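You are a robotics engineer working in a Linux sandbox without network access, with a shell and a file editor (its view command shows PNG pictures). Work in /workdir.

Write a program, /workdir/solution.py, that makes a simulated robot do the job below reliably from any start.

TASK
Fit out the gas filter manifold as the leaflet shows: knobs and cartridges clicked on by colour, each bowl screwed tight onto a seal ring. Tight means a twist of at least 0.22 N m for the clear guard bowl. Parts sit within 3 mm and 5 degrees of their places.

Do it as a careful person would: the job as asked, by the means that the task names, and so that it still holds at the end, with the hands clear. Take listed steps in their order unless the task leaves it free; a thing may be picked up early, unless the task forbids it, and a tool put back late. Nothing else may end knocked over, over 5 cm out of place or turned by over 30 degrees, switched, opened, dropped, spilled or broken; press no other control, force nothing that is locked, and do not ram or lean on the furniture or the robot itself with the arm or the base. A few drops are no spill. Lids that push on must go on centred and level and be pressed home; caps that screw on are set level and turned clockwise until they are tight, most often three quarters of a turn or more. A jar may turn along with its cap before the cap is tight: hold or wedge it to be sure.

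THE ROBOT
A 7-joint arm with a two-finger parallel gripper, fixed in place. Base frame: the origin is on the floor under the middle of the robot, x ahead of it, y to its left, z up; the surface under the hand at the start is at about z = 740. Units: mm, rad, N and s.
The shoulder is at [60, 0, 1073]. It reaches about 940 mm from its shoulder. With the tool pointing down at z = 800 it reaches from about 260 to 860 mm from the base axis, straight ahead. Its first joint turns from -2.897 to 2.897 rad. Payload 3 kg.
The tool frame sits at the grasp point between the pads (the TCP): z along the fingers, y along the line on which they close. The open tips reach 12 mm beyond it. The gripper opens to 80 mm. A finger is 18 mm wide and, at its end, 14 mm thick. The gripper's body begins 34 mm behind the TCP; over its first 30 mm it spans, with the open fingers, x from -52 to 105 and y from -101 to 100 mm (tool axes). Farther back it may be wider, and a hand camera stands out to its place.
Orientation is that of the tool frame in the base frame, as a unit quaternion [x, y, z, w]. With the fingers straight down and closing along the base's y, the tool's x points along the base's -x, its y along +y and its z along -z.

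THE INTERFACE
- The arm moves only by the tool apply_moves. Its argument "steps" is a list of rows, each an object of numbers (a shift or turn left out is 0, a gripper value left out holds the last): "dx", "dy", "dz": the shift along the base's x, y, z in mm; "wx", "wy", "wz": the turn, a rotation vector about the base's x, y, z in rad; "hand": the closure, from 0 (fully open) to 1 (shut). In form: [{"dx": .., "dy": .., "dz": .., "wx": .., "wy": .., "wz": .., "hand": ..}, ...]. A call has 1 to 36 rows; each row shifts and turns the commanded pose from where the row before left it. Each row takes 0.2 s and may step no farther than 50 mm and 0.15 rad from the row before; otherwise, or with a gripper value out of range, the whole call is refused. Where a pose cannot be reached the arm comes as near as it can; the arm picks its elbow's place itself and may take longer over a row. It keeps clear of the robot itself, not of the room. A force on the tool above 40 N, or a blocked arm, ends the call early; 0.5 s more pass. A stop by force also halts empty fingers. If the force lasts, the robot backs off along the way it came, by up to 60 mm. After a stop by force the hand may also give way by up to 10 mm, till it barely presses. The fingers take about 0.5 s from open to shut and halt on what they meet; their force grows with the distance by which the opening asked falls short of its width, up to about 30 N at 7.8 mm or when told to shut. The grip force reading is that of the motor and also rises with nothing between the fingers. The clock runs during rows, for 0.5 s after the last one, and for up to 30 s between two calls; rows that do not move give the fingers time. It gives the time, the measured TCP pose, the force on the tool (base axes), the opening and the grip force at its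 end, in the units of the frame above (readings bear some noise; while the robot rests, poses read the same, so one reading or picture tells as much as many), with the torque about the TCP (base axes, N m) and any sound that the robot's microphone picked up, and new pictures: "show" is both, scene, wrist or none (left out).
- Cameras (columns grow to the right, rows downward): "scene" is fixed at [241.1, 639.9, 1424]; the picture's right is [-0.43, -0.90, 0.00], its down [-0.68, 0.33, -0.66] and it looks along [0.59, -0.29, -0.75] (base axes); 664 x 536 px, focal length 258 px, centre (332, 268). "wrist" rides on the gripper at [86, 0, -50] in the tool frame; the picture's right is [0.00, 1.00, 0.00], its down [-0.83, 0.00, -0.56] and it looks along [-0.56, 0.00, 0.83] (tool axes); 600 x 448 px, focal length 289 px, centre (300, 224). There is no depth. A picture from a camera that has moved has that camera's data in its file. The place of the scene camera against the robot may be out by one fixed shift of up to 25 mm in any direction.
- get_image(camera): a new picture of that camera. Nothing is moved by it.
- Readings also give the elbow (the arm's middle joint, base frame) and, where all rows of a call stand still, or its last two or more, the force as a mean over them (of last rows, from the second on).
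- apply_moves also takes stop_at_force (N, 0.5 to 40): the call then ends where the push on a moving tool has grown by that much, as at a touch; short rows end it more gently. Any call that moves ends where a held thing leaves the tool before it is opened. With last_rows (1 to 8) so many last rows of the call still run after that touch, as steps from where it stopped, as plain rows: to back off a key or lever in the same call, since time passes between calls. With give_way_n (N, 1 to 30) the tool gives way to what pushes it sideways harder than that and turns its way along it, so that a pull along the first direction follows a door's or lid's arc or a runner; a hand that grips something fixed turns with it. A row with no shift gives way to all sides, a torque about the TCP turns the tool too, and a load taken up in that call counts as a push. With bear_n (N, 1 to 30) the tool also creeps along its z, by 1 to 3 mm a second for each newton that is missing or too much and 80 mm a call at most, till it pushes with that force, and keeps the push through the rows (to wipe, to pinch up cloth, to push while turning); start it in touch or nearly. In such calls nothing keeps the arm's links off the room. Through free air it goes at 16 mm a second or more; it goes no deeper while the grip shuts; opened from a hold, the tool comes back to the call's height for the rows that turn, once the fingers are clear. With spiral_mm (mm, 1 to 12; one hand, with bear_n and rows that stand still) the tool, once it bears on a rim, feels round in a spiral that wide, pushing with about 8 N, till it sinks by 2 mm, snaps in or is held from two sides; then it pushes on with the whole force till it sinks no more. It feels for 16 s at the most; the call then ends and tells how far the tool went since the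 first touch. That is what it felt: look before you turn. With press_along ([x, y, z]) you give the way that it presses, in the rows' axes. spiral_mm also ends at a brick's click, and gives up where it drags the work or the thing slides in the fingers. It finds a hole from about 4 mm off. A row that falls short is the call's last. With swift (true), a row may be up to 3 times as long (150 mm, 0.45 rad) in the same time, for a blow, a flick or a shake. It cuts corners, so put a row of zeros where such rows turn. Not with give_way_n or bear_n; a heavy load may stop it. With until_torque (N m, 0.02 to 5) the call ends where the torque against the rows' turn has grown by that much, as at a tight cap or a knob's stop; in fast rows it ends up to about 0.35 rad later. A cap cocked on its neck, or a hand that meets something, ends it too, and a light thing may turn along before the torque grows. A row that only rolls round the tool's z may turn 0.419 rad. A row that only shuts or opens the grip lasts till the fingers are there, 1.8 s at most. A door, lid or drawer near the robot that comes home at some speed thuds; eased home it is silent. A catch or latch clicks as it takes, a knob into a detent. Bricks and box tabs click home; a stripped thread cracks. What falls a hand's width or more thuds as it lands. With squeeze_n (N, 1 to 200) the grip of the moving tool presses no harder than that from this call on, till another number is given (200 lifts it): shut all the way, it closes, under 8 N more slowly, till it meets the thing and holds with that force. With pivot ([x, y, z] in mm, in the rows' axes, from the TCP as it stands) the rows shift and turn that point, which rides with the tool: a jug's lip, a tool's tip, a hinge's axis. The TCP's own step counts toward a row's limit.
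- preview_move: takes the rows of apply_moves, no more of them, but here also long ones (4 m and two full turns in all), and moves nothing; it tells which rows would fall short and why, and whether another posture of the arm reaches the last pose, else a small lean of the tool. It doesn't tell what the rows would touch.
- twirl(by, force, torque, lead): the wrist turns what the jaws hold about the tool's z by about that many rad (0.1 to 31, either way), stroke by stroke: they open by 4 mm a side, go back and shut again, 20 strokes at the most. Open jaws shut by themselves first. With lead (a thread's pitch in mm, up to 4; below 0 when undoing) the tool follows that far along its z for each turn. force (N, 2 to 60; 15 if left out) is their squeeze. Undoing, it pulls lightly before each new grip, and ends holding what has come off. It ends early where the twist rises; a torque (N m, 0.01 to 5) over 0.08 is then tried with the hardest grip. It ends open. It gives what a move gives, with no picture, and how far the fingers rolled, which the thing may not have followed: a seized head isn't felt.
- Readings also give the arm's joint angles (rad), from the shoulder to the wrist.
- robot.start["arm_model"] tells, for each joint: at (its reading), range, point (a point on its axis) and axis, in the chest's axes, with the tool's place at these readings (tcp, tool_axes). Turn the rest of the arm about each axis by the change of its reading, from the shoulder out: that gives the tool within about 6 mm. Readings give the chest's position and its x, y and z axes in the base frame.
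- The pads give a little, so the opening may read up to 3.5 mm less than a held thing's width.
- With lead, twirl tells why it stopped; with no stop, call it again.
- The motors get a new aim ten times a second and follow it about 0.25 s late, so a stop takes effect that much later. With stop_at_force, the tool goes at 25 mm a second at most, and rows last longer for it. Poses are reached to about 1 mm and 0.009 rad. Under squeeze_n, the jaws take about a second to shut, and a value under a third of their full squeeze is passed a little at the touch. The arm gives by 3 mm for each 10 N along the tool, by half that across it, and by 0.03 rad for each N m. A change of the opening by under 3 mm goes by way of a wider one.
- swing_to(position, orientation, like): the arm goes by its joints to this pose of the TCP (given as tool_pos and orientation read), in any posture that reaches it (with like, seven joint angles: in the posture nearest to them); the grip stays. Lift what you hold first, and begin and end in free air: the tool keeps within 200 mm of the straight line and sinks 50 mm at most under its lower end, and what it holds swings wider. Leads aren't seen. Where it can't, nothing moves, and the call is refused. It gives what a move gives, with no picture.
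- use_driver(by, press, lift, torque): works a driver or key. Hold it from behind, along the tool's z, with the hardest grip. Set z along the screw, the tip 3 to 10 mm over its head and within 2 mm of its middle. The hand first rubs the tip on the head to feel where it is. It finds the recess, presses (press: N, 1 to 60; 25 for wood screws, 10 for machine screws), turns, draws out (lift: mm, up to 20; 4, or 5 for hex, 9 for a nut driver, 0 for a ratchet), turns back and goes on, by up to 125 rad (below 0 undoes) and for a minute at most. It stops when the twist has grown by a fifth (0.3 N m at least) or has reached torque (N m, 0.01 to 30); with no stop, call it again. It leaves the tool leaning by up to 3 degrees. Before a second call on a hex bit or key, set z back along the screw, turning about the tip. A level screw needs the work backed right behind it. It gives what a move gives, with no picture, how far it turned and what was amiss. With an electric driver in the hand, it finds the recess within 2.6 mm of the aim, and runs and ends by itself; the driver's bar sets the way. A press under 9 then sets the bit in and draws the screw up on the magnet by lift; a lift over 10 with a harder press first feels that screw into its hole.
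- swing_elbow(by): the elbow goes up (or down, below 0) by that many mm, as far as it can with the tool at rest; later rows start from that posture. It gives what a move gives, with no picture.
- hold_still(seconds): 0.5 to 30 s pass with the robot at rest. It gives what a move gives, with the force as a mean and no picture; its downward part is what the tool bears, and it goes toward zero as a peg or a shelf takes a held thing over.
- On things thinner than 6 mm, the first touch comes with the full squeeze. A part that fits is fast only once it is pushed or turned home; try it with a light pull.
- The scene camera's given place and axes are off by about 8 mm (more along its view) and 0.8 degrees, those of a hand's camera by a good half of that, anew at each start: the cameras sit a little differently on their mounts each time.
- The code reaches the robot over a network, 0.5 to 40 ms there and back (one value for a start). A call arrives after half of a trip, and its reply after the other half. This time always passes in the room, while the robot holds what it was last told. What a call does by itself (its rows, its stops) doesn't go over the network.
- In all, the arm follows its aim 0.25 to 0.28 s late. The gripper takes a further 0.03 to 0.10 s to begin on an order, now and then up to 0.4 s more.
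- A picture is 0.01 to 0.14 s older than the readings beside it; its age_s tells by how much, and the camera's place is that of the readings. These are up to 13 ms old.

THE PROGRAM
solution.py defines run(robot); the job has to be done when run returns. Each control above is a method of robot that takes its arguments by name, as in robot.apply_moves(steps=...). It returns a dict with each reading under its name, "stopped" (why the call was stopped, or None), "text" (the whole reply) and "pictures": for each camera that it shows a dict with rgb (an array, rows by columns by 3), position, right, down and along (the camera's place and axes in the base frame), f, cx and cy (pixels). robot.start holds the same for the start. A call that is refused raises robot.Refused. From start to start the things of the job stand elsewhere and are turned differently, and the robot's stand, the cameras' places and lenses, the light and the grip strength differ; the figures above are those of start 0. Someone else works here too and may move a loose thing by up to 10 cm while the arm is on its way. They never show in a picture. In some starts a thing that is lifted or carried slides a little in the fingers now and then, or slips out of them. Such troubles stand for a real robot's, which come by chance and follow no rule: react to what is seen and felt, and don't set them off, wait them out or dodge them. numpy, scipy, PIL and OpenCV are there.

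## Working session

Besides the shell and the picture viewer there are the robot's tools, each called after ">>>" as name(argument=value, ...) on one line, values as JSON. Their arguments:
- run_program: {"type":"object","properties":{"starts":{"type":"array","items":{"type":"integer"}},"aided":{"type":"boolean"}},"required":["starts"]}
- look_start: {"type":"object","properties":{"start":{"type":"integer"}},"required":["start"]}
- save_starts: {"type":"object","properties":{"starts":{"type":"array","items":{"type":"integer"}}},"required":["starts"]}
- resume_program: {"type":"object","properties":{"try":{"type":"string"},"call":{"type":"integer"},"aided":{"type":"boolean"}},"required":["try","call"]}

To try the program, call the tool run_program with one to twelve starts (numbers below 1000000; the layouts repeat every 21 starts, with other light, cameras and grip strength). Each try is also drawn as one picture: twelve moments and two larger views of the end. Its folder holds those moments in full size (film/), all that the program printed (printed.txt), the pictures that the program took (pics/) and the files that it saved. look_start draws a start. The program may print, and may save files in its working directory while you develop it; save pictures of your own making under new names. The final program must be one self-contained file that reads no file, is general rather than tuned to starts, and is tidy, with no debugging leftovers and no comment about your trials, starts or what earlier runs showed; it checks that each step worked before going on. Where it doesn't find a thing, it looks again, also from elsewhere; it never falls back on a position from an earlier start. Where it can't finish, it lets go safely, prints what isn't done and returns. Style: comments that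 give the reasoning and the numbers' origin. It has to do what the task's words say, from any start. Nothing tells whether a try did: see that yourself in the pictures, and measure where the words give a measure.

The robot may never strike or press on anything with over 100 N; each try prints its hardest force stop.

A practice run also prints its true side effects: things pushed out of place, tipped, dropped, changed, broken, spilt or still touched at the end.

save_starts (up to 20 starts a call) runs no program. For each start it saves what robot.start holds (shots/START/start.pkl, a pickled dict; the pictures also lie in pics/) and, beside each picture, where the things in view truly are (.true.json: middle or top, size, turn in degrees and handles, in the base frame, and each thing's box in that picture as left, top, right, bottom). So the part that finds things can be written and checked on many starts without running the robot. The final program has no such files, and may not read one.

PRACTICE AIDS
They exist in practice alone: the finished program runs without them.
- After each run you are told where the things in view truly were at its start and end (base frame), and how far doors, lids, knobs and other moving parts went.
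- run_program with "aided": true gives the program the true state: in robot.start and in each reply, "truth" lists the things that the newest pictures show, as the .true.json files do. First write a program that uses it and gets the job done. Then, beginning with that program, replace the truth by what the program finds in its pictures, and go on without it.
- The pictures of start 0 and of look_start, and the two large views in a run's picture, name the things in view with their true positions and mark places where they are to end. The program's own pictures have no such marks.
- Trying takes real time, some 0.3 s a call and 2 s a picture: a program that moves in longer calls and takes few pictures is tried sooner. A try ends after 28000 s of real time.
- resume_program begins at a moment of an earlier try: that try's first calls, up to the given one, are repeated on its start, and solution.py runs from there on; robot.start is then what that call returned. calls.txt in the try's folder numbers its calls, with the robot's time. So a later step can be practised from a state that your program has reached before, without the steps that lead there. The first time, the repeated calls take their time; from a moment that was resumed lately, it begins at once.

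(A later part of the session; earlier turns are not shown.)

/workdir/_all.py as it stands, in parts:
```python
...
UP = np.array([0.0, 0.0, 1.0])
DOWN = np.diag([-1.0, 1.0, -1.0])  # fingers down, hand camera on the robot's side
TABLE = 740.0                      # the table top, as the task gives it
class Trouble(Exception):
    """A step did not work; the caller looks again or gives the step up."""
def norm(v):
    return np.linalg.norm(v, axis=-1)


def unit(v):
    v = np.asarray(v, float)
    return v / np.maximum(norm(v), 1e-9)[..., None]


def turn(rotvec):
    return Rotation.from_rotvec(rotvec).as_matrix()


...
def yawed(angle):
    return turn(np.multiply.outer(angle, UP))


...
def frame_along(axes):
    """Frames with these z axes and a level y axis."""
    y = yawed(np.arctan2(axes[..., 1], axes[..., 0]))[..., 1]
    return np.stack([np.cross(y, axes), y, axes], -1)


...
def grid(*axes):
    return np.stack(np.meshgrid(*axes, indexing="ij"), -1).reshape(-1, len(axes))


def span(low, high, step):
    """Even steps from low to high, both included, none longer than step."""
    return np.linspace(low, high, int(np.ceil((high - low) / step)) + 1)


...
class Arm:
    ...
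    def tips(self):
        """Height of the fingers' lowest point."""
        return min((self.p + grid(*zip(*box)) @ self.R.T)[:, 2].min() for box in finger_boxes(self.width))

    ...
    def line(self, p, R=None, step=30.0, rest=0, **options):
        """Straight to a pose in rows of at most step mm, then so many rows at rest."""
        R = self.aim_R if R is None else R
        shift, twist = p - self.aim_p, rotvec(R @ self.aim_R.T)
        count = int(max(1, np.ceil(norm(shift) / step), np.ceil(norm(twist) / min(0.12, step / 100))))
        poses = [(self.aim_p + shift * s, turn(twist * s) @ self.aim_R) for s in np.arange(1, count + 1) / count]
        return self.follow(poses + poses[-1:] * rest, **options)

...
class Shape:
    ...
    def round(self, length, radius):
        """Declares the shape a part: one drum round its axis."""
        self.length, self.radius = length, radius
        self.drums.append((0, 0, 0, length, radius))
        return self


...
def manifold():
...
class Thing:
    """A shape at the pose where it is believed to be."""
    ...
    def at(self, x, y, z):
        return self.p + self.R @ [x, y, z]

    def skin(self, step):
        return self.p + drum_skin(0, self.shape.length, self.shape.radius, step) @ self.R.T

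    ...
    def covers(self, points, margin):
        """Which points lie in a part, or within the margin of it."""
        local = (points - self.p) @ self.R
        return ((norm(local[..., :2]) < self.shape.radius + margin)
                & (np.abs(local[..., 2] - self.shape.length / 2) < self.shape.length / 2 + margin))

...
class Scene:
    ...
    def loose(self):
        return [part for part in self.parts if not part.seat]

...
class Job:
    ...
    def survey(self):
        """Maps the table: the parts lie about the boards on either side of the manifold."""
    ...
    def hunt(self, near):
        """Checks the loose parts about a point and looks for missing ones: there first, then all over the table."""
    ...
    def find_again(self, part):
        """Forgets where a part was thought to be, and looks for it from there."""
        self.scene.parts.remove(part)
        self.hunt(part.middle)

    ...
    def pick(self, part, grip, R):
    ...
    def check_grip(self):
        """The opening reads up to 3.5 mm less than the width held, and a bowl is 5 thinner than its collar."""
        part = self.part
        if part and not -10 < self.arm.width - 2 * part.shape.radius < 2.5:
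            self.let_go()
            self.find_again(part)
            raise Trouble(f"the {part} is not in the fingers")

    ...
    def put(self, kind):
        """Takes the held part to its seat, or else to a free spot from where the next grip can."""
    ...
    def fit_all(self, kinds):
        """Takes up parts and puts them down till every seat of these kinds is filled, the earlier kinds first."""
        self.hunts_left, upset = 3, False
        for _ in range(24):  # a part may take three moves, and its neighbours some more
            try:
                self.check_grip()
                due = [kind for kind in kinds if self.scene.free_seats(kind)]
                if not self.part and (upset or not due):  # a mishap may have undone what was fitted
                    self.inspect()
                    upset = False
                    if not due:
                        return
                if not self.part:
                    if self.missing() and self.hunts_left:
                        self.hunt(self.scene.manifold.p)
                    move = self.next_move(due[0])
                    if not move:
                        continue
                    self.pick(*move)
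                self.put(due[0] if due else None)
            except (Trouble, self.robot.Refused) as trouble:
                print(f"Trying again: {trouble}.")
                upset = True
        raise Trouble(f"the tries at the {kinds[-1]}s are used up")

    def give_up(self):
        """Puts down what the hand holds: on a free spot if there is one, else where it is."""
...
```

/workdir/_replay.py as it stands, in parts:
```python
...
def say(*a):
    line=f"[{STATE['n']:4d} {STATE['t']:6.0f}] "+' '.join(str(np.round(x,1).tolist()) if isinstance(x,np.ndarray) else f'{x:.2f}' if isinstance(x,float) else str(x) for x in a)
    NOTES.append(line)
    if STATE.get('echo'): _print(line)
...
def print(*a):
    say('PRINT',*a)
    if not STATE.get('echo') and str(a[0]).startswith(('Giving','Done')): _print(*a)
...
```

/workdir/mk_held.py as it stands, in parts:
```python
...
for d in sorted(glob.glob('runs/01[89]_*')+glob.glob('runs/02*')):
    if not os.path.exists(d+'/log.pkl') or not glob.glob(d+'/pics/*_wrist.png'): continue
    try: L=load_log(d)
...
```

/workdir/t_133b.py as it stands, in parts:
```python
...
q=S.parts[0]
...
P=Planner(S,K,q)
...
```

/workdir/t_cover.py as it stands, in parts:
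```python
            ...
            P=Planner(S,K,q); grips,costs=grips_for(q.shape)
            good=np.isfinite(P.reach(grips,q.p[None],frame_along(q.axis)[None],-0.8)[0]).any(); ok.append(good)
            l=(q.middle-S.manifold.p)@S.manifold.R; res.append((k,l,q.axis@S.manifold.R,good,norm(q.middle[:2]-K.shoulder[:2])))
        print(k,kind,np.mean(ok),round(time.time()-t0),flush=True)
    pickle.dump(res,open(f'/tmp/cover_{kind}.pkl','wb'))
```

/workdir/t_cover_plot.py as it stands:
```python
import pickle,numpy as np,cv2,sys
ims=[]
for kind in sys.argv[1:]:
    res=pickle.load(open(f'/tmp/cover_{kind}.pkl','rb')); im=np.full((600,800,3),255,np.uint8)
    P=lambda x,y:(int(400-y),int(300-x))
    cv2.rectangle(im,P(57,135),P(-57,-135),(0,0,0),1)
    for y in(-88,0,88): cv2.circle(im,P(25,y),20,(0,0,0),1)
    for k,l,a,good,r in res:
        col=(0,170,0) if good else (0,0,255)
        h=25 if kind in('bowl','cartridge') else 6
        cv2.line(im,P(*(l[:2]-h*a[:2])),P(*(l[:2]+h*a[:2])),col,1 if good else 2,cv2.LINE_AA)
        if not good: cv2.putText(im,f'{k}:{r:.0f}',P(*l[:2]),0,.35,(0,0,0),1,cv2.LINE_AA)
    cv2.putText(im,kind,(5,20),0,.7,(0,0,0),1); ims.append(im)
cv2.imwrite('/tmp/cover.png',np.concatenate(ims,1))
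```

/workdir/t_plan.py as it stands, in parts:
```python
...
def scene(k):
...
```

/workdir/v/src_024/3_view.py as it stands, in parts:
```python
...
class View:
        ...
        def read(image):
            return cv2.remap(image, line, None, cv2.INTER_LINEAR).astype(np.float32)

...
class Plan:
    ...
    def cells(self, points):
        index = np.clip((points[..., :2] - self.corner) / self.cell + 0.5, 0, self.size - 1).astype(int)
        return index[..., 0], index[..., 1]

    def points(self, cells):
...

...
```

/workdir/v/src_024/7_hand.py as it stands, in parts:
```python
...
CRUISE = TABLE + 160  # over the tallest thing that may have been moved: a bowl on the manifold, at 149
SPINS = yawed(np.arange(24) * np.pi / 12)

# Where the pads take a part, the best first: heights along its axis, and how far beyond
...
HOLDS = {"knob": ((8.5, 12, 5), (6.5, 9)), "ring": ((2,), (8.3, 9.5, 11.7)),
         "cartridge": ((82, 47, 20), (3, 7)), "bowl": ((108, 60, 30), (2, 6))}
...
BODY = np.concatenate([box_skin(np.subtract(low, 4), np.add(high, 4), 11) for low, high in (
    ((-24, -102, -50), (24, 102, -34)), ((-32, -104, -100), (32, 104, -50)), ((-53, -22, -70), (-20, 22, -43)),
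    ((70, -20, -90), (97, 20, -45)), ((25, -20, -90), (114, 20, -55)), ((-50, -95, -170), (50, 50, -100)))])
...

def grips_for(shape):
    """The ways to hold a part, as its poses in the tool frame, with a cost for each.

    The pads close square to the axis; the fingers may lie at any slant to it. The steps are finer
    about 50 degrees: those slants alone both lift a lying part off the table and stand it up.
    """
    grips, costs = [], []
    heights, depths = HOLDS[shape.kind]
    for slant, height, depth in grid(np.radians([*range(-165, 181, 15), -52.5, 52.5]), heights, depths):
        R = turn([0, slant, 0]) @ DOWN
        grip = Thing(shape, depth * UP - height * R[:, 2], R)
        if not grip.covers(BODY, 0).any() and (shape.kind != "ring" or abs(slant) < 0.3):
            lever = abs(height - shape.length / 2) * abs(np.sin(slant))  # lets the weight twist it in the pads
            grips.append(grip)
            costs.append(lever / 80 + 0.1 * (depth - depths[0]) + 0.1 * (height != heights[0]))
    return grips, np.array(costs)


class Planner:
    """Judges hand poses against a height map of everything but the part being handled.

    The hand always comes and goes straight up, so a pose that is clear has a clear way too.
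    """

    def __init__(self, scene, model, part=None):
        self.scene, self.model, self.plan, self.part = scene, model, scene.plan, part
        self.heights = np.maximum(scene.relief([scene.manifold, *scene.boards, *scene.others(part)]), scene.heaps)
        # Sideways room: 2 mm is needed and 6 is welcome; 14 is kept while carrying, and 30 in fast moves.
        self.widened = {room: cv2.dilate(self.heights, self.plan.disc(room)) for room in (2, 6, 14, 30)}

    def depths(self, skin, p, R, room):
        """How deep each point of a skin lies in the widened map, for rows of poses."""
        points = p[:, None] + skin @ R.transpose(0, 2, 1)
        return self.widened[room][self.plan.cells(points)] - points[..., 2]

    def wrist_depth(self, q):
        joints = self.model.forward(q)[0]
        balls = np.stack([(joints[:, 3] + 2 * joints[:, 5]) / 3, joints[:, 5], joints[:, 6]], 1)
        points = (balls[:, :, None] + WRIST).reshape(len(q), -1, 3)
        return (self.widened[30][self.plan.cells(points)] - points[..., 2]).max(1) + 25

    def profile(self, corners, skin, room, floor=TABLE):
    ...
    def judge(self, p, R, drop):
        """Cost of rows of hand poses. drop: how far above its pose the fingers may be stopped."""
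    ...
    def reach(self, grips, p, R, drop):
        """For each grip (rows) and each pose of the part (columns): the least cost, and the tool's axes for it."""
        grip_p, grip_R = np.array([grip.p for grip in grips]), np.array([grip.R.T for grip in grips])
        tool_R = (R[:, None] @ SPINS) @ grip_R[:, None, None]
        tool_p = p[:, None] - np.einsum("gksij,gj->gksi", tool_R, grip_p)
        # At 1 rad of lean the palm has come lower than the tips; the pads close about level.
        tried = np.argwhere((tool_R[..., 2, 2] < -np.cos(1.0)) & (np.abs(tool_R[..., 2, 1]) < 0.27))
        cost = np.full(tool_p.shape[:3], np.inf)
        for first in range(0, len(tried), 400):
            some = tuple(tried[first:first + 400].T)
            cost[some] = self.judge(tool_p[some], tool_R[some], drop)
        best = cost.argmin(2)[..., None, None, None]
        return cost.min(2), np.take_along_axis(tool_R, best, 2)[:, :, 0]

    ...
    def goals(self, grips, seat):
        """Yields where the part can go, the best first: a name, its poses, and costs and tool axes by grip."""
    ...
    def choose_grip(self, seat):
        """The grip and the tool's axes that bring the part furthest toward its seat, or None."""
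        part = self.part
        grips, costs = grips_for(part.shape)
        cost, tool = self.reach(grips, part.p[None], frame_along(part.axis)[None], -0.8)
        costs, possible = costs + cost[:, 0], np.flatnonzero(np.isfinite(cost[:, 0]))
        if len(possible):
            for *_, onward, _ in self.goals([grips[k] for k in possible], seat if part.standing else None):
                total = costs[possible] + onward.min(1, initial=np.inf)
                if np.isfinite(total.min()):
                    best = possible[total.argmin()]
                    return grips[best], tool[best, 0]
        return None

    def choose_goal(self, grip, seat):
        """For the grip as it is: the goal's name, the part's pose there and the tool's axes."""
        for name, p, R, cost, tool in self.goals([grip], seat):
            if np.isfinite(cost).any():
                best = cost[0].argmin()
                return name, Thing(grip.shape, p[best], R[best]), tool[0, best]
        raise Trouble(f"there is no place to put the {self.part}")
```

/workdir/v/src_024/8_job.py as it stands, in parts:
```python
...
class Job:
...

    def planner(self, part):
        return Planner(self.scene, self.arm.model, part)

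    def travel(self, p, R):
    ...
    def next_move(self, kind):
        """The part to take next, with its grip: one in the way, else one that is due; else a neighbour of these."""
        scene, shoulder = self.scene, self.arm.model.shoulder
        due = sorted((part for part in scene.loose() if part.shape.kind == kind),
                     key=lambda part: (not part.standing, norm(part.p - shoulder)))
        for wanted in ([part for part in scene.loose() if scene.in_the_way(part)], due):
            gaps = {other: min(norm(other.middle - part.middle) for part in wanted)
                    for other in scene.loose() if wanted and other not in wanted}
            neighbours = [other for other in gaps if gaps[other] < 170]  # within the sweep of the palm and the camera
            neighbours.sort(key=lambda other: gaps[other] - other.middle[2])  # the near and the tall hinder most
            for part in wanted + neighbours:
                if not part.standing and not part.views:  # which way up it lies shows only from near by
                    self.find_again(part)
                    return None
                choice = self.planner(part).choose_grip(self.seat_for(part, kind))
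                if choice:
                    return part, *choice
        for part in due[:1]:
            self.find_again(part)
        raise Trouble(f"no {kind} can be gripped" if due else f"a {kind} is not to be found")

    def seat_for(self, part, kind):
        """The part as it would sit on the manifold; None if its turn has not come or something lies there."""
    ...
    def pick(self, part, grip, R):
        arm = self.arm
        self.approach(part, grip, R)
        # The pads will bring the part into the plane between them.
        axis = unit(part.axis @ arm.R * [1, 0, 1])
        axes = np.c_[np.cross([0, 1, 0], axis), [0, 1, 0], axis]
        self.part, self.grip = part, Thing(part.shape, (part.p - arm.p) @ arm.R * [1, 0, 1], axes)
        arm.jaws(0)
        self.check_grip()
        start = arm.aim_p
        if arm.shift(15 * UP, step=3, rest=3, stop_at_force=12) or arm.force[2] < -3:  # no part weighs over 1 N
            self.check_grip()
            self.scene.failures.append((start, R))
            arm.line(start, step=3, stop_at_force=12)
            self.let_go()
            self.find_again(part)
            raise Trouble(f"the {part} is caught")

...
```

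```bash
cd /workdir && grep -l "finds no way" runs/02*/notes.txt runs/02*/printed.txt; awk '/^\[ 49[0-9]/,/^\[ 64[0-9]/' runs/026_start148/notes.txt | grep -v "INSPECT\|  like\|flip" | cut -c1-170 | head -80; ls runs/026_start148/pics | grep "wrist.png" | sort -n | tr '\n' ' ' | sed 's/_wrist.png//g' | cut -c400-
```

```text
[ 490    938] HUNT [25.0, 0.0, 278.0] []
[ 493    944]   held bowl w 39.80 slide 0.00
[ 496    951]   held bowl w 39.30 slide 0.00
[ 499    956]   held bowl w 39.30 slide 0.00
[ 502    965]   held bowl w 39.30 slide -15.50
[ 502    965]  found orange cartridge [25.0, 0.0, 85.0] True missing 0
[ 502    965] PRINT Trying again: the hand touched something on its way down.
[ 502    965] GOAL seat [25.0, 0.0, 89.0] 0
[ 506    974]   held bowl w 39.30 slide 0.00
[ 506    974]   manifold moved [0.2, 0.2, 0.0] share [92.0, 92.0]
[ 507    976] stop apply_moves stopped in row 5: the force on the tool changed by as much as was aske [0.0, -0.3, 0.0] z 998.70
[ 508    977] HUNT [24.0, 1.0, 279.0] []
[ 511    982]   held bowl w 39.30 slide 0.00
[ 514    990]   held bowl w 39.30 slide 0.00
[ 517    996]   held bowl w 39.30 slide 0.00
[ 520   1004]   held bowl w 39.30 slide 0.00
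[ 520   1004]  found orange cartridge [25.0, -0.0, 85.0] True missing 0
[ 520   1004] PRINT Trying again: the hand touched something on its way down.
[ 520   1004] GOAL stand [-152.0, 106.0, 59.0] 0
[ 523   1014]   held bowl w 39.30 slide 0.00
[ 526   1018]   held bowl w 39.30 slide 0.00
[ 527   1022] stop apply_moves stopped in row 14: the force on the tool changed by as much as was ask [0.1, -0.1, 0.9] z 865.70
[ 529   1025] HUNT [-151.0, 107.0, 59.0] ['bowl']
[ 541   1038]  found bowl [-151.0, 114.0, 59.0] True missing 0
[ 553   1056]   manifold moved [-0.1, -0.3, 0.0] share [92.0, 92.0]
[ 553   1056] PICK bowl [-151.0, 115.0, 59.0] slant 0 [0.0, 0.0, 110.0] R479 out0.0 sd0.0 roll0.0
[ 566   1077]  gripped w 40.00 grip [0.4, 0.0, 109.7]
[ 566   1077] GOAL seat [25.0, 0.0, 89.0] 0
[ 569   1085]   held bowl w 40.00 slide 0.00
[ 569   1085]   manifold moved [0.2, 0.0, 0.0] share [93.0, 93.0]
[ 571   1091]   held bowl w 40.00 slide 0.00
[ 571   1091]   manifold moved [-0.3, -0.0, 0.0] share [97.0, 97.0]
[ 577   1098]   insert miss [0.0, 0.8, 0.1]
[ 578   1100] stop apply_moves stopped in row 9: the force on the tool changed by as much as was aske [-1.1, -0.3, 0.0] z 885.80
[ 578   1100]   above 6.10 tips 103.43
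[ 586   1162] twirl 12.01 6 [585.1, 209.8, 881.6] [-0.02, 0.0, 0.03]
[ 587   1201] stop twirl the twist at the wrist rose to the torque asked for [-0.8, -0.5, 0.0] z 879.50
[ 587   1201] twirl 7.03 5 [585.4, 209.4, 879.5] [-0.01, -0.01, 0.04]
[ 588   1203] SEATED bowl
[ 588   1203] PICK bowl [-19.0, 362.0, 69.0] slant 0 [0.0, 0.0, 110.0] R750 out0.0 sd0.0 roll-0.1
[ 601   1225]  gripped w 39.40 grip [-0.3, 0.0, 109.7]
[ 601   1225] GOAL seat [25.0, 88.0, 89.0] 0
[ 604   1234]   held bowl w 39.40 slide -13.72 ASKEW [12.0, 11.7, -13.7] 16
[ 604   1234] PRINT Trying again: the bowl has gone askew in the fingers.
[ 604   1234] GOAL stand [-152.0, -34.0, 59.0] 0
[ 608   1244]   held bowl w 39.40 slide 0.00
[ 610   1247]   held bowl w 39.40 slide 0.00
[ 611   1252] stop apply_moves stopped in row 16: the force on the tool changed by as much as was ask [0.1, 0.6, -0.5] z 865.20
[ 626   1270]   manifold moved [0.8, 0.3, 0.0] share [96.0, 96.0]
[ 626   1270] PICK bowl [-152.0, -34.0, 59.0] slant 0 [0.0, 0.0, 110.0] R391 out0.0 sd0.0 roll0.1
[ 637   1289]  gripped w 40.60 grip [-0.0, -0.0, 109.5]
[ 637   1289] GOAL seat [25.0, 88.0, 89.0] 0
[ 640   1297]   held bowl w 40.60 slide 0.00
 573 577 580 586 589 592 595 598 601 604 607 612 615 624 626 649 652 661 665 667 674 677 680 683 687 690 698 700 715 718 721 724 
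```

```bash
cd /workdir && python3 - <<'EOF'
import re
p='src/7_hand.py'; s=open(p).read()
def rep(a,b):
    global s
    assert s.count(a)==1,(s.count(a),a)
    s=s.replace(a,b)
rep('''def grips_for(shape):
    """The ways to hold a part, as its poses in the tool frame, with a cost for each.

    The pads close square to the axis; the fingers may lie at any slant to it. The steps are finer
    about 50 degrees: those slants alone both lift a lying part off the table and stand it up.
    """
    grips, costs = [], []
    heights, depths = HOLDS[shape.kind]
    for slant, height, depth in grid(np.radians([*range(-165, 181, 15), -52.5, 52.5]), heights, depths):
        R = turn([0, slant, 0]) @ DOWN
        grip = Thing(shape, depth * UP - height * R[:, 2], R)
        if not grip.covers(BODY, 0).any() and (shape.kind != "ring" or abs(slant) < 0.3):
            lever = abs(height - shape.length / 2) * abs(np.sin(slant))  # lets the weight twist it in the pads
            grips.append(grip)
            costs.append(lever / 80 + 0.1 * (depth - depths[0]) + 0.1 * (height != heights[0]))
    return grips, np.array(costs)
''','''def grips_for(shape, cramped=False):
    """The ways to hold a part, as its poses in the tool frame, with a cost for each.

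    The pads close square to the axis; the fingers may lie at any slant to it. The steps are finer
    about 50 degrees: those slants alone both lift a lying part off the table and stand it up.
    In a cramped place any hold along the part will do, 3 mm from the tips' ends, and as
    far out of square as the gap lets it lie between them; the pads turn it as they close.
    """
    grips, costs, slants, skews = [], [], np.radians([*range(-165, 181, 15), -52.5, 52.5]), (0,)
    heights, depths = HOLDS[shape.kind]
    if cramped and shape.kind != "ring":
        heights, depths, skews = span(7, shape.length - 7, 20), (*depths, 9.5), (0, -0.35, 0.35)
    for slant, skew, height, depth in grid(slants, skews, heights, depths):
        R = turn([0, slant, 0]) @ DOWN @ turn([skew, 0, 0])
        grip = Thing(shape, depth * UP - height * R[:, 2], R)
        if not grip.covers(BODY, 0).any() and (shape.kind != "ring" or abs(slant) < 0.3):
            lever = abs(height - shape.length / 2) * abs(np.sin(slant))  # lets the weight twist it in the pads
            grips.append(grip)
            costs.append(lever / 80 + 0.1 * (depth - depths[0]) + 0.1 * (height != heights[0]) + 2 * abs(skew))
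    return grips, np.array(costs)
''')
rep('''    The hand always comes and goes straight up, so a pose that is clear has a clear way too.
    """

    def __init__(self, scene, model, part=None):
        self.scene, self.model, self.plan, self.part = scene, model, scene.plan, part
''','''    The hand always comes and goes straight up, so a pose that is clear has a clear way too.
    For a part in a cramped place it tries more and worse poses, and leaves the wrist less room.
    """

    def __init__(self, scene, model, part=None, cramped=False):
        self.scene, self.model, self.plan, self.part, self.cramped = scene, model, scene.plan, part, cramped
''')
rep('''        return (self.widened[30][self.plan.cells(points)] - points[..., 2]).max(1) + 25
''','''        return (self.widened[30][self.plan.cells(points)] - points[..., 2]).max(1) + (3 if self.cramped else 25)
''')
rep('''        tool_R = (R[:, None] @ SPINS) @ grip_R[:, None, None]
        tool_p = p[:, None] - np.einsum("gksij,gj->gksi", tool_R, grip_p)
        # At 1 rad of lean the palm has come lower than the tips; the pads close about level.
        tried = np.argwhere((tool_R[..., 2, 2] < -np.cos(1.0)) & (np.abs(tool_R[..., 2, 1]) < 0.27))
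''','''        # At 1 rad of lean the palm has come lower than the tips. The pads close within 15 degrees
        # of level, or at worst 30, where the lower finger meets the table beside a lying part.
        spins, bank = (FINE_SPINS, 0.51) if self.cramped else (SPINS, 0.27)
        tool_R = (R[:, None] @ spins) @ grip_R[:, None, None]
        tool_p = p[:, None] - np.einsum("gksij,gj->gksi", tool_R, grip_p)
        tried = np.argwhere((tool_R[..., 2, 2] < -np.cos(1.0)) & (np.abs(tool_R[..., 2, 1]) < bank))
''')
rep('''SPINS = yawed(np.arange(24) * np.pi / 12)
''','''FINE_SPINS = yawed(np.arange(48) * np.pi / 24)
SPINS = FINE_SPINS[::2]
''')
rep('''        grips, costs = grips_for(part.shape)
        cost, tool = self.reach(grips, part.p[None], frame_along(part.axis)[None], -0.8)
        costs, possible = costs + cost[:, 0], np.flatnonzero(np.isfinite(cost[:, 0]))
        if len(possible):
            for *_, onward, _ in self.goals([grips[k] for k in possible], seat if part.standing else None):
                total = costs[possible] + onward.min(1, initial=np.inf)
                if np.isfinite(total.min()):
                    best = possible[total.argmin()]
                    return grips[best], tool[best, 0]
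        return None
''','''        grips, costs = grips_for(part.shape, self.cramped)
        cost, tool = self.reach(grips, part.p[None], frame_along(part.axis)[None], -0.8)
        costs, possible = costs + cost[:, 0], np.flatnonzero(np.isfinite(cost[:, 0]))
        if not len(possible):
            return None
        if self.cramped:  # any free spot is a gain
            return grips[costs.argmin()], tool[costs.argmin(), 0]
        for *_, onward, _ in self.goals([grips[k] for k in possible], seat if part.standing else None):
            total = costs[possible] + onward.min(1, initial=np.inf)
            if np.isfinite(total.min()):
                best = possible[total.argmin()]
                return grips[best], tool[best, 0]
        return None
''')
rep('''        raise Trouble(f"there is no place to put the {self.part}")
''','''        # No way of resting suits this hold: with the fingers straight down, the part is let go as it hangs.
        spots = self.spots() + (max(grip.skin(4)[:, 2].max(), TIPS) + 1) * UP
        p, R = np.repeat(spots, len(SPINS), 0), np.tile(SPINS @ DOWN, (len(spots), 1, 1))
        cost = self.judge(p, R, 0)
        if not np.isfinite(cost).any():
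            raise Trouble(f"there is no place to put the {self.part}")
        p, R = p[cost.argmin()], R[cost.argmin()]
        return "lay", Thing(grip.shape, p + R @ grip.p, R @ grip.R), R
''')
open(p,'w').write(s)

p='src/8_job.py'; s=open(p).read()
rep('''    def planner(self, part):
        return Planner(self.scene, self.arm.model, part)
''','''    def planner(self, part, cramped=False):
        return Planner(self.scene, self.arm.model, part, cramped)
''')
rep('''        """The part to take next, with its grip: one in the way, else one that is due; else a neighbour of these."""
''','''        """The part to take next, with its grip: one in the way, else one that is due.

        Where there is no good grip on it, its neighbours go first; a cramped grip is the last resort.
        """
''')
rep('''            for part in wanted + neighbours:
''','''            for part, cramped in [(part, False) for part in wanted + neighbours] + [(part, True) for part in wanted]:
''')
rep('''                choice = self.planner(part).choose_grip(self.seat_for(part, kind))
''','''                choice = self.planner(part, cramped).choose_grip(self.seat_for(part, kind))
''')
open(p,'w').write(s)
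EOF
sed -n 1,17p src/3_view.py
```

```text
# ---------------------------------------------------------------------------
# Pictures of the hand camera
# ---------------------------------------------------------------------------

SHADES = ("green", "orange", "blue", "brass", "white", "black", "grey")
FULL = 40  # grey levels of a shade map that make one clear edge


def finger_boxes(opening):
    """Low and high corners of the fingers in the tool frame; they thicken toward the palm."""
    inner = opening / 2
    boxes = [((-9.5, inner, -4), (9.5, inner + 14.5, 12.3)),
             ((-10.5, inner, -16), (10.5, inner + 22, -4)),
             ((-11, inner, -34), (11, inner + 28, -16))]
    return boxes + [((low[0], -high[1], low[2]), (high[0], -low[1], high[2])) for low, high in boxes]
```

```bash
cd /workdir && python3 - <<'EOF'
def edit(p,*pairs):
    s=open(p).read()
    for a,b in pairs:
        assert s.count(a)==1,(s.count(a),a); s=s.replace(a,b)
    open(p,'w').write(s)
edit('src/3_view.py',('''FULL = 40  # grey levels of a shade map that make one clear edge
''','''FULL = 40    # grey levels of a shade map that make one clear edge
TIPS = 12.3  # how far the fingers reach beyond the TCP
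'''),('inner + 14.5, 12.3)','inner + 14.5, TIPS)'))
edit('src/8_job.py',('''        # The pads will bring the part into the plane between them.
        axis = unit(part.axis @ arm.R * [1, 0, 1])
        axes = np.c_[np.cross([0, 1, 0], axis), [0, 1, 0], axis]
        self.part, self.grip = part, Thing(part.shape, (part.p - arm.p) @ arm.R * [1, 0, 1], axes)
''','''        # The pads will bring the part into the plane between them, turning it about the place where they take it.
        axis, height = unit(part.axis @ arm.R * [1, 0, 1]), (arm.p - part.p) @ part.axis
        foot = (part.at(0, 0, height) - arm.p) @ arm.R * [1, 0, 1] - height * axis
        self.part, self.grip = part, Thing(part.shape, foot, np.c_[np.cross([0, 1, 0], axis), [0, 1, 0], axis])
'''))
edit('t_cover.py',('''good=np.isfinite(P.reach(grips,q.p[None],frame_along(q.axis)[None],-0.8)[0]).any(); ok.append(good)''','''good=np.isfinite(P.reach(grips,q.p[None],frame_along(q.axis)[None],-0.8)[0]).any(); ok0.append(good)
            if not good: t1=time.time(); good=bool(Planner(S,K,q,True).choose_grip(None)); tm=max(tm,time.time()-t1)
            ok.append(good)'''),('ok=[]','ok=[]; ok0=[]; tm=0'),('np.mean(ok),round','np.mean(ok0),np.mean(ok),round(tm,1),round'))
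EOF
cat > t_133c.py <<'EOF'
exec(open('t_133b.py').read().split('P=Planner')[0])
t=time.time(); print(Planner(S,K,q).choose_grip(None)); r=Planner(S,K,q,True).choose_grip(None); print(time.time()-t)
if r: G,R=r; print(G.p,G.axis,R)
EOF
python3 t_133c.py
(for k in bowl knob; do python3 t_cover.py $k 0 2 4 7 9 12 15 18; done > /tmp/c1.txt 2>&1 & for k in cartridge ring; do python3 t_cover.py $k 0 2 4 7 9 12 15 18; done > /tmp/c2.txt 2>&1; wait); cat /tmp/c1.txt /tmp/c2.txt | paste - - - -
```

```text
None
3.112705945968628
[-88.77  32.4    6.  ] [ 0.94 -0.34 -0.  ] [[-0.75 -0.61  0.24]
 [-0.65  0.75 -0.1 ]
 [-0.12 -0.23 -0.97]]
Still running in the background as job /tmp/bash_jobs.1000/cdb4b4c3a288 (pid 9576).
```

```bash
cd /workdir && cat build.sh; cat > x_cramp.py <<'EOF'

# ---- dev: tries the cramped grips and the as-held put-down on lying parts ----
MODE={'goals':'lay','bank':0,'skew':0,'rnd':np.random.default_rng(5)}
_goals=Planner.goals
def goals(s,grips,seat):
    for g in _goals(s,grips,None):
        if MODE['goals']=='any' or g[0]==MODE['goals']: yield g
Planner.goals=goals
_judge=Planner.judge
def judge(s,p,R,drop):
    c=_judge(s,p,R,drop)
    return c+(40*np.abs(np.abs(R[:,2,1])-MODE['bank'])+2*MODE['rnd'].random(len(c)) if s.cramped else 0)
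Planner.judge=judge
_grips=grips_for
def grips_for(shape,cramped=False):
    g,c=_grips(shape,cramped)
    if cramped: c=c*0+np.array([40*abs(abs(x.axis[1])-MODE['skew']) for x in g])+2*MODE['rnd'].random(len(c))
    return g,c
def test(self):
    arm=self.arm; arm.line(np.r_[arm.p[:2],max(arm.p[2],TABLE+300)]); self.survey(); self.hunts_left=3; S=self.scene
    MODE['rnd']=np.random.default_rng(int(S.manifold.p[0]*100))
    for kind in ('bowl','cartridge','knob','ring'):
        done=0
        for n in range(7):
            if done>=(1 if kind=='ring' else 3): break
            try:
                self.check_grip()
                if not self.part:
                    parts=sorted((q for q in S.loose() if q.shape.kind==kind),key=lambda q:(q.standing,norm(q.p-arm.model.shoulder)))
                    part=parts[0]
                    if not part.standing and not part.views: self.find_again(part); continue
                    cramped=not part.standing
                    MODE.update(bank=[0.38,0,0.38][done],skew=[0,0.34,0.34][done],goals='lay' if kind!='ring' else 'any')
                    choice=self.planner(part,cramped).choose_grip(None)
                    if not choice: say('NOGRIP',part); break
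                    say('TEST',part,'cramped',cramped,'bank',float(choice[1][2,1]),'skew',float(choice[0].axis[1]),'height',float(-choice[0].p@choice[0].axis))
                    self.pick(part,*choice); done+=cramped or kind=='ring'
                    if cramped and done!=2 or kind=='ring': MODE['goals']='none'
                self.put(None)
            except (Trouble,self.robot.Refused) as trouble: print(f"Trying again: {trouble}.")
        if self.part: self.give_up()
    self.hunt(S.manifold.p)
Job.run=test
EOF
cat /tmp/c1.txt /tmp/c2.txt | paste - - - -
```

```text
#!/bin/bash
cd /workdir; cat src/[0-9]*.py "$@" > solution.py; python3 -m py_compile solution.py
0 bowl 0.7 0.85 4.6 46	2 bowl 0.85 1.0 6.6 49	4 bowl 0.675 0.9 7.3 76	7 bowl 0.875 0.925 6.9 48
9 bowl 0.825 0.875 7.3 53	12 bowl 0.675 0.825 6.2 76	15 bowl 0.75 0.925 6.5 59	18 bowl 0.85 0.975 5.0 40
0 knob 0.65 0.8 3.1 50	2 knob 0.675 0.925 2.6 47	4 knob 0.675 0.85 3.0 46	0 cartridge 0.675 0.825 7.5 51
2 cartridge 0.85 0.975 4.7 44	4 cartridge 0.65 0.825 8.8 83	7 cartridge 0.7 0.85 5.5 69	9 cartridge 0.8 0.875 5.7 54
12 cartridge 0.7 0.925 6.6 74	15 cartridge 0.75 0.9 6.3 49	18 cartridge 0.775 0.875 6.4 59	0 ring 0.675 0.7 0.8 23
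2 ring 0.675 0.775 0.7 22	4 ring 0.625 0.7 0.7 23	7 ring 0.575 0.625 0.6 23	
```

```bash
cd /workdir && python3 t_cover_plot.py ring knob && python3 -c "
from PIL import Image
im=Image.open('/tmp/cover.png'); im.resize((1280,480),Image.LANCZOS).save('/tmp/cover.png')"
./build.sh dev_spy.py x_cramp.py
```

```text
(no output)
```

View /tmp/cover.png

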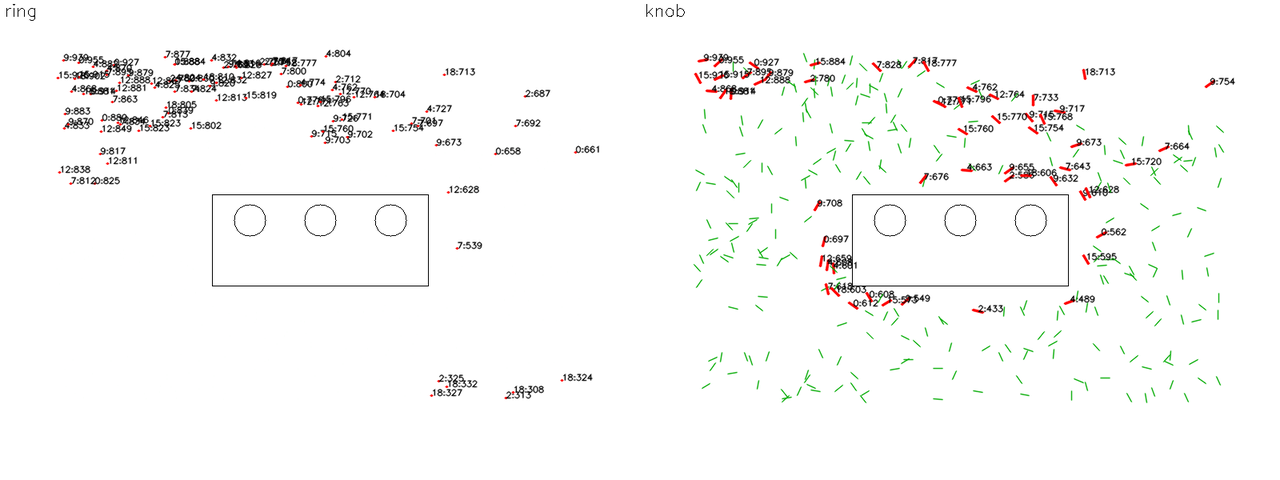

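>>> run_program(starts=[138,145,147,142], aided=true)

```text
start 138: the program ran to its end; ended at 409 s after 215 calls; force stops 0; side effects: none; picture: runs/027_start138/film.png
truly, at the start (base frame, mm): black seal ring middle [-8.0, 761.0, 760.0], turned -45.0 degrees; black seal ring middle [44.0, 709.0, 760.0], turned -45.0 degrees; black seal ring middle [96.0, 656.0, 760.0], turned -45.0 degrees; blue valve knob middle [498.0, 302.0, 758.0], turned -97.0 degrees; blue oil cartridge middle [560.0, 339.0, 797.0], turned 22.0 degrees; clear guard bowl middle [95.0, 827.0, 809.0], turned 88.0 degrees; orange valve knob middle [433.0, 316.0, 758.0], turned -37.0 degrees; orange water cartridge middle [683.0, 246.0, 787.0], turned 129.0 degrees; clear guard bowl middle [188.0, 839.0, 762.0], turned -43.0 degrees; green valve knob middle [593.0, 234.0, 758.0], turned 35.0 degrees; green oxygen cartridge middle [461.0, 365.0, 797.0], turned -51.0 degrees; clear guard bowl middle [224.0, 740.0, 799.0], turned 120.0 degrees; filter manifold middle [318.0, 544.0, 764.0], turned -45.0 degrees; bowl board middle [71.0, 735.0, 751.0], turned -45.0 degrees
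truly, at the end (base frame, mm): black seal ring middle [-8.0, 761.0, 760.0], turned -45.0 degrees; black seal ring middle [44.0, 709.0, 760.0], turned -45.0 degrees; black seal ring middle [229.0, 475.0, 742.0], turned -90.0 degrees; blue valve knob middle [498.0, 302.0, 758.0], turned -97.0 degrees; blue oil cartridge middle [560.0, 339.0, 797.0], turned 22.0 degrees; clear guard bowl middle [95.0, 827.0, 809.0], turned 88.0 degrees; orange valve knob middle [433.0, 316.0, 758.0], turned -37.0 degrees; orange water cartridge middle [683.0, 246.0, 787.0], turned 129.0 degrees; clear guard bowl middle [188.0, 839.0, 762.0], turned -43.0 degrees; green valve knob middle [593.0, 234.0, 758.0], turned 35.0 degrees; green oxygen cartridge middle [155.0, 514.0, 753.0], turned -165.0 degrees; clear guard bowl middle [224.0, 740.0, 799.0], turned 120.0 degrees; filter manifold middle [318.0, 544.0, 764.0], turned -45.0 degrees; cartridge board middle [515.0, 302.0, 749.0], turned -37.0 degrees; gas filter leaflet middle [667.0, 612.0, 873.0], turned -55.0 degrees; bowl board middle [71.0, 735.0, 751.0], turned -45.0 degrees
truly, parts that move: white sample mailer front wall turns from 90 (shut) to 0 (open) degrees: 0 at the start, 0 to 0 on the way, 0 at the end

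start 145: the program ran to its end; ended at 567 s after 293 calls; force stops 0; side effects: none; picture: runs/027_start145/film.png
truly, at the start (base frame, mm): black seal ring middle [-13.0, 759.0, 760.0], turned -44.0 degrees; black seal ring middle [40.0, 707.0, 760.0], turned -44.0 degrees; black seal ring middle [93.0, 655.0, 760.0], turned -44.0 degrees; blue valve knob middle [482.0, 312.0, 758.0], turned 10.0 degrees; blue oil cartridge middle [597.0, 361.0, 753.0], turned 133.0 degrees; clear guard bowl middle [146.0, 844.0, 799.0], turned -172.0 degrees; orange valve knob middle [394.0, 294.0, 758.0], turned -15.0 degrees; orange water cartridge middle [667.0, 231.0, 787.0], turned 46.0 degrees; clear guard bowl middle [90.0, 745.0, 809.0], turned 139.0 degrees; green valve knob middle [480.0, 193.0, 758.0], turned 115.0 degrees; green oxygen cartridge middle [554.0, 433.0, 787.0], turned -123.0 degrees; clear guard bowl middle [250.0, 778.0, 761.0], turned -47.0 degrees; cartridge board middle [491.0, 270.0, 749.0], turned -50.0 degrees
truly, at the end (base frame, mm): black seal ring middle [230.0, 482.0, 742.0], turned -164.0 degrees; blue valve knob middle [482.0, 312.0, 758.0], turned 10.0 degrees; blue oil cartridge middle [582.0, 83.0, 753.0], turned 134.0 degrees; clear guard bowl middle [146.0, 844.0, 799.0], turned -172.0 degrees; orange valve knob middle [394.0, 294.0, 758.0], turned -15.0 degrees; orange water cartridge middle [667.0, 231.0, 787.0], turned 46.0 degrees; clear guard bowl middle [90.0, 745.0, 809.0], turned 139.0 degrees; green valve knob middle [480.0, 193.0, 758.0], turned 115.0 degrees; green oxygen cartridge middle [554.0, 433.0, 787.0], turned -123.0 degrees; clear guard bowl middle [143.0, 540.0, 762.0], turned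 -160.0 degrees; filter manifold middle [318.0, 544.0, 764.0], turned -45.0 degrees; bowl board middle [67.0, 734.0, 751.0], turned -44.0 degrees

start 147: the program ran to its end; ended at 555 s after 293 calls; force stops 0; side effects: none; picture: runs/027_start147/film.png
truly, at the start (base frame, mm): black seal ring middle [533.0, 642.0, 760.0], turned -89.0 degrees; black seal ring middle [535.0, 568.0, 760.0], turned -89.0 degrees; black seal ring middle [537.0, 494.0, 760.0], turned -89.0 degrees; blue valve knob middle [567.0, -37.0, 758.0], turned -105.0 degrees; blue oil cartridge middle [702.0, -105.0, 787.0], turned -155.0 degrees; clear guard bowl middle [607.0, 707.0, 799.0], turned 143.0 degrees; orange valve knob middle [532.0, 24.0, 758.0], turned -90.0 degrees; orange water cartridge middle [647.0, -175.0, 787.0], turned -163.0 degrees; clear guard bowl middle [650.0, 626.0, 809.0], turned -49.0 degrees; green valve knob middle [552.0, -199.0, 748.0], turned -78.0 degrees; green oxygen cartridge middle [720.0, 1.0, 753.0], turned 84.0 degrees; clear guard bowl middle [599.0, 388.0, 786.0], turned 174.0 degrees; cartridge board middle [570.0, -50.0, 749.0], turned -90.0 degrees; filter manifold middle [610.0, 260.0, 764.0], turned -90.0 degrees
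truly, at the end (base frame, mm): black seal ring middle [533.0, 642.0, 760.0], turned -89.0 degrees; black seal ring middle [535.0, 568.0, 760.0], turned -89.0 degrees; black seal ring middle [459.0, 249.0, 742.0], turned -59.0 degrees; blue valve knob middle [567.0, -37.0, 758.0], turned -105.0 degrees; blue oil cartridge middle [702.0, -105.0, 787.0], turned -155.0 degrees; clear guard bowl middle [607.0, 707.0, 799.0], turned 143.0 degrees; orange valve knob middle [532.0, 24.0, 758.0], turned -90.0 degrees; orange water cartridge middle [647.0, -175.0, 787.0], turned -163.0 degrees; clear guard bowl middle [650.0, 626.0, 809.0], turned -49.0 degrees; green valve knob middle [552.0, -199.0, 748.0], turned -78.0 degrees; green oxygen cartridge middle [471.0, -276.0, 753.0], turned 30.0 degrees; clear guard bowl middle [443.0, 367.0, 762.0], turned -77.0 degrees; filter manifold middle [610.0, 260.0, 764.0], turned -90.0 degrees; bowl board middle [573.0, 569.0, 751.0], turned -89.0 degrees

start 142: the program ran to its end; ended at 407 s after 218 calls; force stops 0; side effects: none; picture: runs/027_start142/film.png
truly, at the start (base frame, mm): black seal ring middle [508.0, 598.0, 760.0], turned -84.0 degrees; black seal ring middle [516.0, 524.0, 760.0], turned -84.0 degrees; black seal ring middle [524.0, 451.0, 760.0], turned -84.0 degrees; blue valve knob middle [549.0, -56.0, 758.0], turned 78.0 degrees; blue oil cartridge middle [708.0, -90.0, 787.0], turned 52.0 degrees; clear guard bowl middle [716.0, 557.0, 799.0], turned -157.0 degrees; orange valve knob middle [483.0, -2.0, 758.0], turned 131.0 degrees; orange water cartridge middle [688.0, -214.0, 787.0], turned -36.0 degrees; clear guard bowl middle [686.0, 490.0, 799.0], turned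 -172.0 degrees; green valve knob middle [520.0, -199.0, 758.0], turned 65.0 degrees; green oxygen cartridge middle [701.0, 5.0, 787.0], turned -103.0 degrees; clear guard bowl middle [607.0, 459.0, 809.0], turned -84.0 degrees; bowl board middle [553.0, 528.0, 751.0], turned -84.0 degrees
truly, at the end (base frame, mm): black seal ring middle [495.0, 225.0, 742.0], turned -160.0 degrees; blue valve knob middle [549.0, -56.0, 758.0], turned 78.0 degrees; blue oil cartridge middle [708.0, -90.0, 787.0], turned 52.0 degrees; clear guard bowl middle [716.0, 557.0, 799.0], turned -157.0 degrees; orange valve knob middle [483.0, -2.0, 758.0], turned 131.0 degrees; orange water cartridge middle [688.0, -214.0, 787.0], turned -36.0 degrees; clear guard bowl middle [686.0, 490.0, 799.0], turned -172.0 degrees; green valve knob middle [520.0, -199.0, 758.0], turned 65.0 degrees; green oxygen cartridge middle [701.0, 5.0, 787.0], turned -103.0 degrees; clear guard bowl middle [414.0, 267.0, 762.0], turned -46.0 degrees; filter manifold middle [610.0, 210.0, 764.0], turned -90.0 degrees; bowl board middle [553.0, 528.0, 751.0], turned -84.0 degrees
```

```bash
cd /workdir && for s in 138 145 147 142; do echo == $s; grep -h "TEST\|NOGRIP\|PRINT\|gripped\|GOAL\|ASKEW\|heard\|Error" runs/027_start$s/notes.txt | cut -c14-150; done | head -120
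```

```text
== 138
 NOGRIP bowl
 TEST green cartridge cramped False bank 0.00 skew 0.00 height 84.12
  gripped w 25.30 grip [58.2, -0.0, 61.2]
 GOAL lay [-151.0, 74.0, 13.0] 90
 TEST green cartridge cramped True bank -0.26 skew 0.00 height 71.80
  gripped w 24.90 grip [71.5, 0.0, 8.5]
 GOAL lay [-172.0, 62.0, 14.0] 90
 TEST green cartridge cramped True bank 0.01 skew -0.34 height 55.60
  gripped w 24.80 grip [55.3, 0.0, 9.5]
 GOAL lay [-151.0, 3.0, 13.0] 90
 TEST green cartridge cramped True bank -0.24 skew -0.34 height 20.89
  gripped w 24.90 grip [22.5, 0.0, 3.1]
 GOAL lay [-131.0, 85.0, 26.0] 105
   held green cartridge w 25.20 slide 2.04 ASKEW [0.7, 2.5, 2.0] 6 err [1.0, 1.9, -0.4] tilt 99.20 / 98
 PRINT Trying again: the green cartridge has gone askew in the fingers.
 GOAL lay [-138.0, 96.0, 21.0] 99
 PRINT Not done: the knob at the green station.
 PRINT Not done: the knob at the orange station.
 PRINT Not done: the knob at the blue station.
 PRINT Not done: the ring at the green station.
 PRINT Not done: the ring at the orange station.
 PRINT Not done: the ring at the blue station.
 PRINT Not done: the cartridge at the green station.
 PRINT Not done: the cartridge at the orange station.
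 PRINT Not done: the cartridge at the blue station.
 PRINT Not done: the bowl at the green station.
 PRINT Not done: the bowl at the orange station.
 PRINT Not done: the bowl at the blue station.
 NOGRIP orange knob
 TEST ring cramped False bank 0.00 skew 0.00 height 10.30
  gripped w 41.00 grip [0.6, 0.0, 10.0]
 GOAL lay [-112.0, 14.0, 5.0] 0
== 145
 TEST bowl cramped True bank 0.38 skew 0.00 height 57.04
  gripped w 38.70 grip [57.4, 0.0, -5.4]
 GOAL lay [-152.0, 66.0, 38.0] 105
 TEST bowl cramped True bank -0.01 skew 0.34 height 112.00
  gripped w 40.80 grip [112.4, -0.0, 2.8]
 GOAL lay [-152.0, 66.0, 22.0] 90
 TEST bowl cramped True bank 0.37 skew -0.34 height 114.31
  gripped w 40.80 grip [-107.7, 0.0, 38.6]
 GOAL lay [-127.0, 110.0, 38.0] 75
   held bowl w 40.40 slide 0.06 ASKEW [-2.2, 8.2, 0.1] 2 err [5.8, 5.1, 1.8] tilt 77.00 / 74
 TEST blue cartridge cramped True bank 0.13 skew 0.00 height 7.00
  gripped w 24.90 grip [7.0, -0.0, 9.2]
 GOAL lay [-113.0, -534.0, 14.0] 90
 TEST blue cartridge cramped True bank -0.00 skew 0.34 height 39.40
  gripped w 25.20 grip [40.2, 0.0, 6.2]
 GOAL lay [-148.0, -514.0, 13.0] 90
 TEST blue cartridge cramped True bank -0.25 skew 0.34 height 39.40
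  gripped w 24.60 grip [38.7, -0.0, 8.9]
 GOAL lay [-140.0, -514.0, 14.0] 90
   held blue cartridge w 24.60 slide 0.30 ASKEW [-0.0, -0.0, 0.3] 5 err [-1.4, -1.8, 1.2] tilt 94.60 / 94
 NOGRIP orange knob
 TEST ring cramped False bank 0.00 skew 0.00 height 13.30
  gripped w 41.90 grip [0.7, 0.0, 13.7]
 GOAL lay [-106.0, 16.0, 9.0] 15
== 147
 TEST bowl cramped True bank -0.38 skew 0.00 height 5.45
  gripped w 43.80 grip [-6.6, 0.0, 3.2]
 GOAL lay [-188.0, 75.0, 38.0] 105
   held bowl w 43.80 slide 2.37 ASKEW [-4.5, -4.5, 2.4] 2 err [-4.2, -4.9, 3.5] tilt 102.80 / 105
 TEST bowl cramped True bank -0.01 skew 0.34 height 42.00
  gripped w 38.90 grip [-42.7, 0.0, 8.9]
 GOAL lay [-152.0, 111.0, 22.0] 90
   held bowl w 38.90 slide 2.02 ASKEW [1.9, -3.4, 2.0] 7 err [-0.4, 2.3, 2.6] tilt 97.10 / 90
 PRINT Trying again: the bowl has gone askew in the fingers.
 GOAL lay [-152.0, 111.0, 22.0] 90
 TEST bowl cramped True bank -0.37 skew 0.34 height 44.31
  gripped w 38.90 grip [-40.8, 0.0, 20.6]
 GOAL lay [-168.0, 107.0, 38.0] 75
   held bowl w 38.90 slide -3.87 ASKEW [-0.4, -0.1, -3.9] 7 err [0.2, -0.4, -0.3] tilt 81.80 / 82
 PRINT Trying again: the bowl has gone askew in the fingers.
 GOAL lay [-168.0, 106.0, 32.0] 82
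 PRINT Not done: the knob at the green station.
 PRINT Not done: the knob at the orange station.
 PRINT Not done: the knob at the blue station.
 PRINT Not done: the ring at the green station.
 PRINT Not done: the ring at the orange station.
 PRINT Not done: the ring at the blue station.
 PRINT Not done: the cartridge at the green station.
 PRINT Not done: the cartridge at the orange station.
 PRINT Not done: the cartridge at the blue station.
 PRINT Not done: the bowl at the green station.
 PRINT Not done: the bowl at the orange station.
 PRINT Not done: the bowl at the blue station.
 TEST green cartridge cramped True bank -0.26 skew 0.00 height 7.00
  gripped w 25.00 grip [6.4, 0.0, 9.9]
 GOAL lay [-114.0, -536.0, 14.0] 90
 TEST green cartridge cramped True bank -0.01 skew 0.34 height 23.20
  gripped w 25.10 grip [23.0, 0.0, 6.7]
 GOAL lay [-150.0, -515.0, 13.0] 90
 TEST green cartridge cramped True bank -0.25 skew 0.34 height 23.20
  gripped w 24.30 grip [22.8, -0.0, 9.6]
 GOAL lay [-138.0, -536.0, 14.0] 90
 NOGRIP orange knob
 TEST ring cramped False bank 0.00 skew 0.00 height 10.30
  gripped w 40.90 grip [0.1, -0.0, 10.1]
 GOAL lay [-151.0, -11.0, 5.0] 0
== 142
 TEST bowl cramped False bank 0.00 skew 0.00 height 109.41
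  gripped w 40.10 grip [77.1, 0.0, 78.4]
 GOAL lay [-151.0, 90.0, 22.0] 90
 TEST bowl cramped True bank -0.38 skew 0.00 height 9.46
  gripped w 44.30 grip [6.5, -0.0, 10.7]
 GOAL lay [-107.0, 116.0, 39.0] 75
 TEST bowl cramped True bank 0.01 skew -0.34 height 42.00
  gripped w 38.80 grip [42.0, 0.0, 3.0]
 GOAL lay [-151.0, 90.0, 22.0] 90
 TEST bowl cramped True bank -0.37 skew 0.34 height 114.31
  gripped w 41.10 grip [108.1, 0.0, 38.7]
 GOAL lay [-194.0, 65.0, 38.0] 75
 NOGRIP green cartridge
 NOGRIP orange knob
 TEST ring cramped False bank 0.00 skew 0.00 height 13.30
  gripped w 41.20 grip [-0.5, 0.0, 12.7]
 GOAL lay [-116.0, 17.0, 8.0] 15
```

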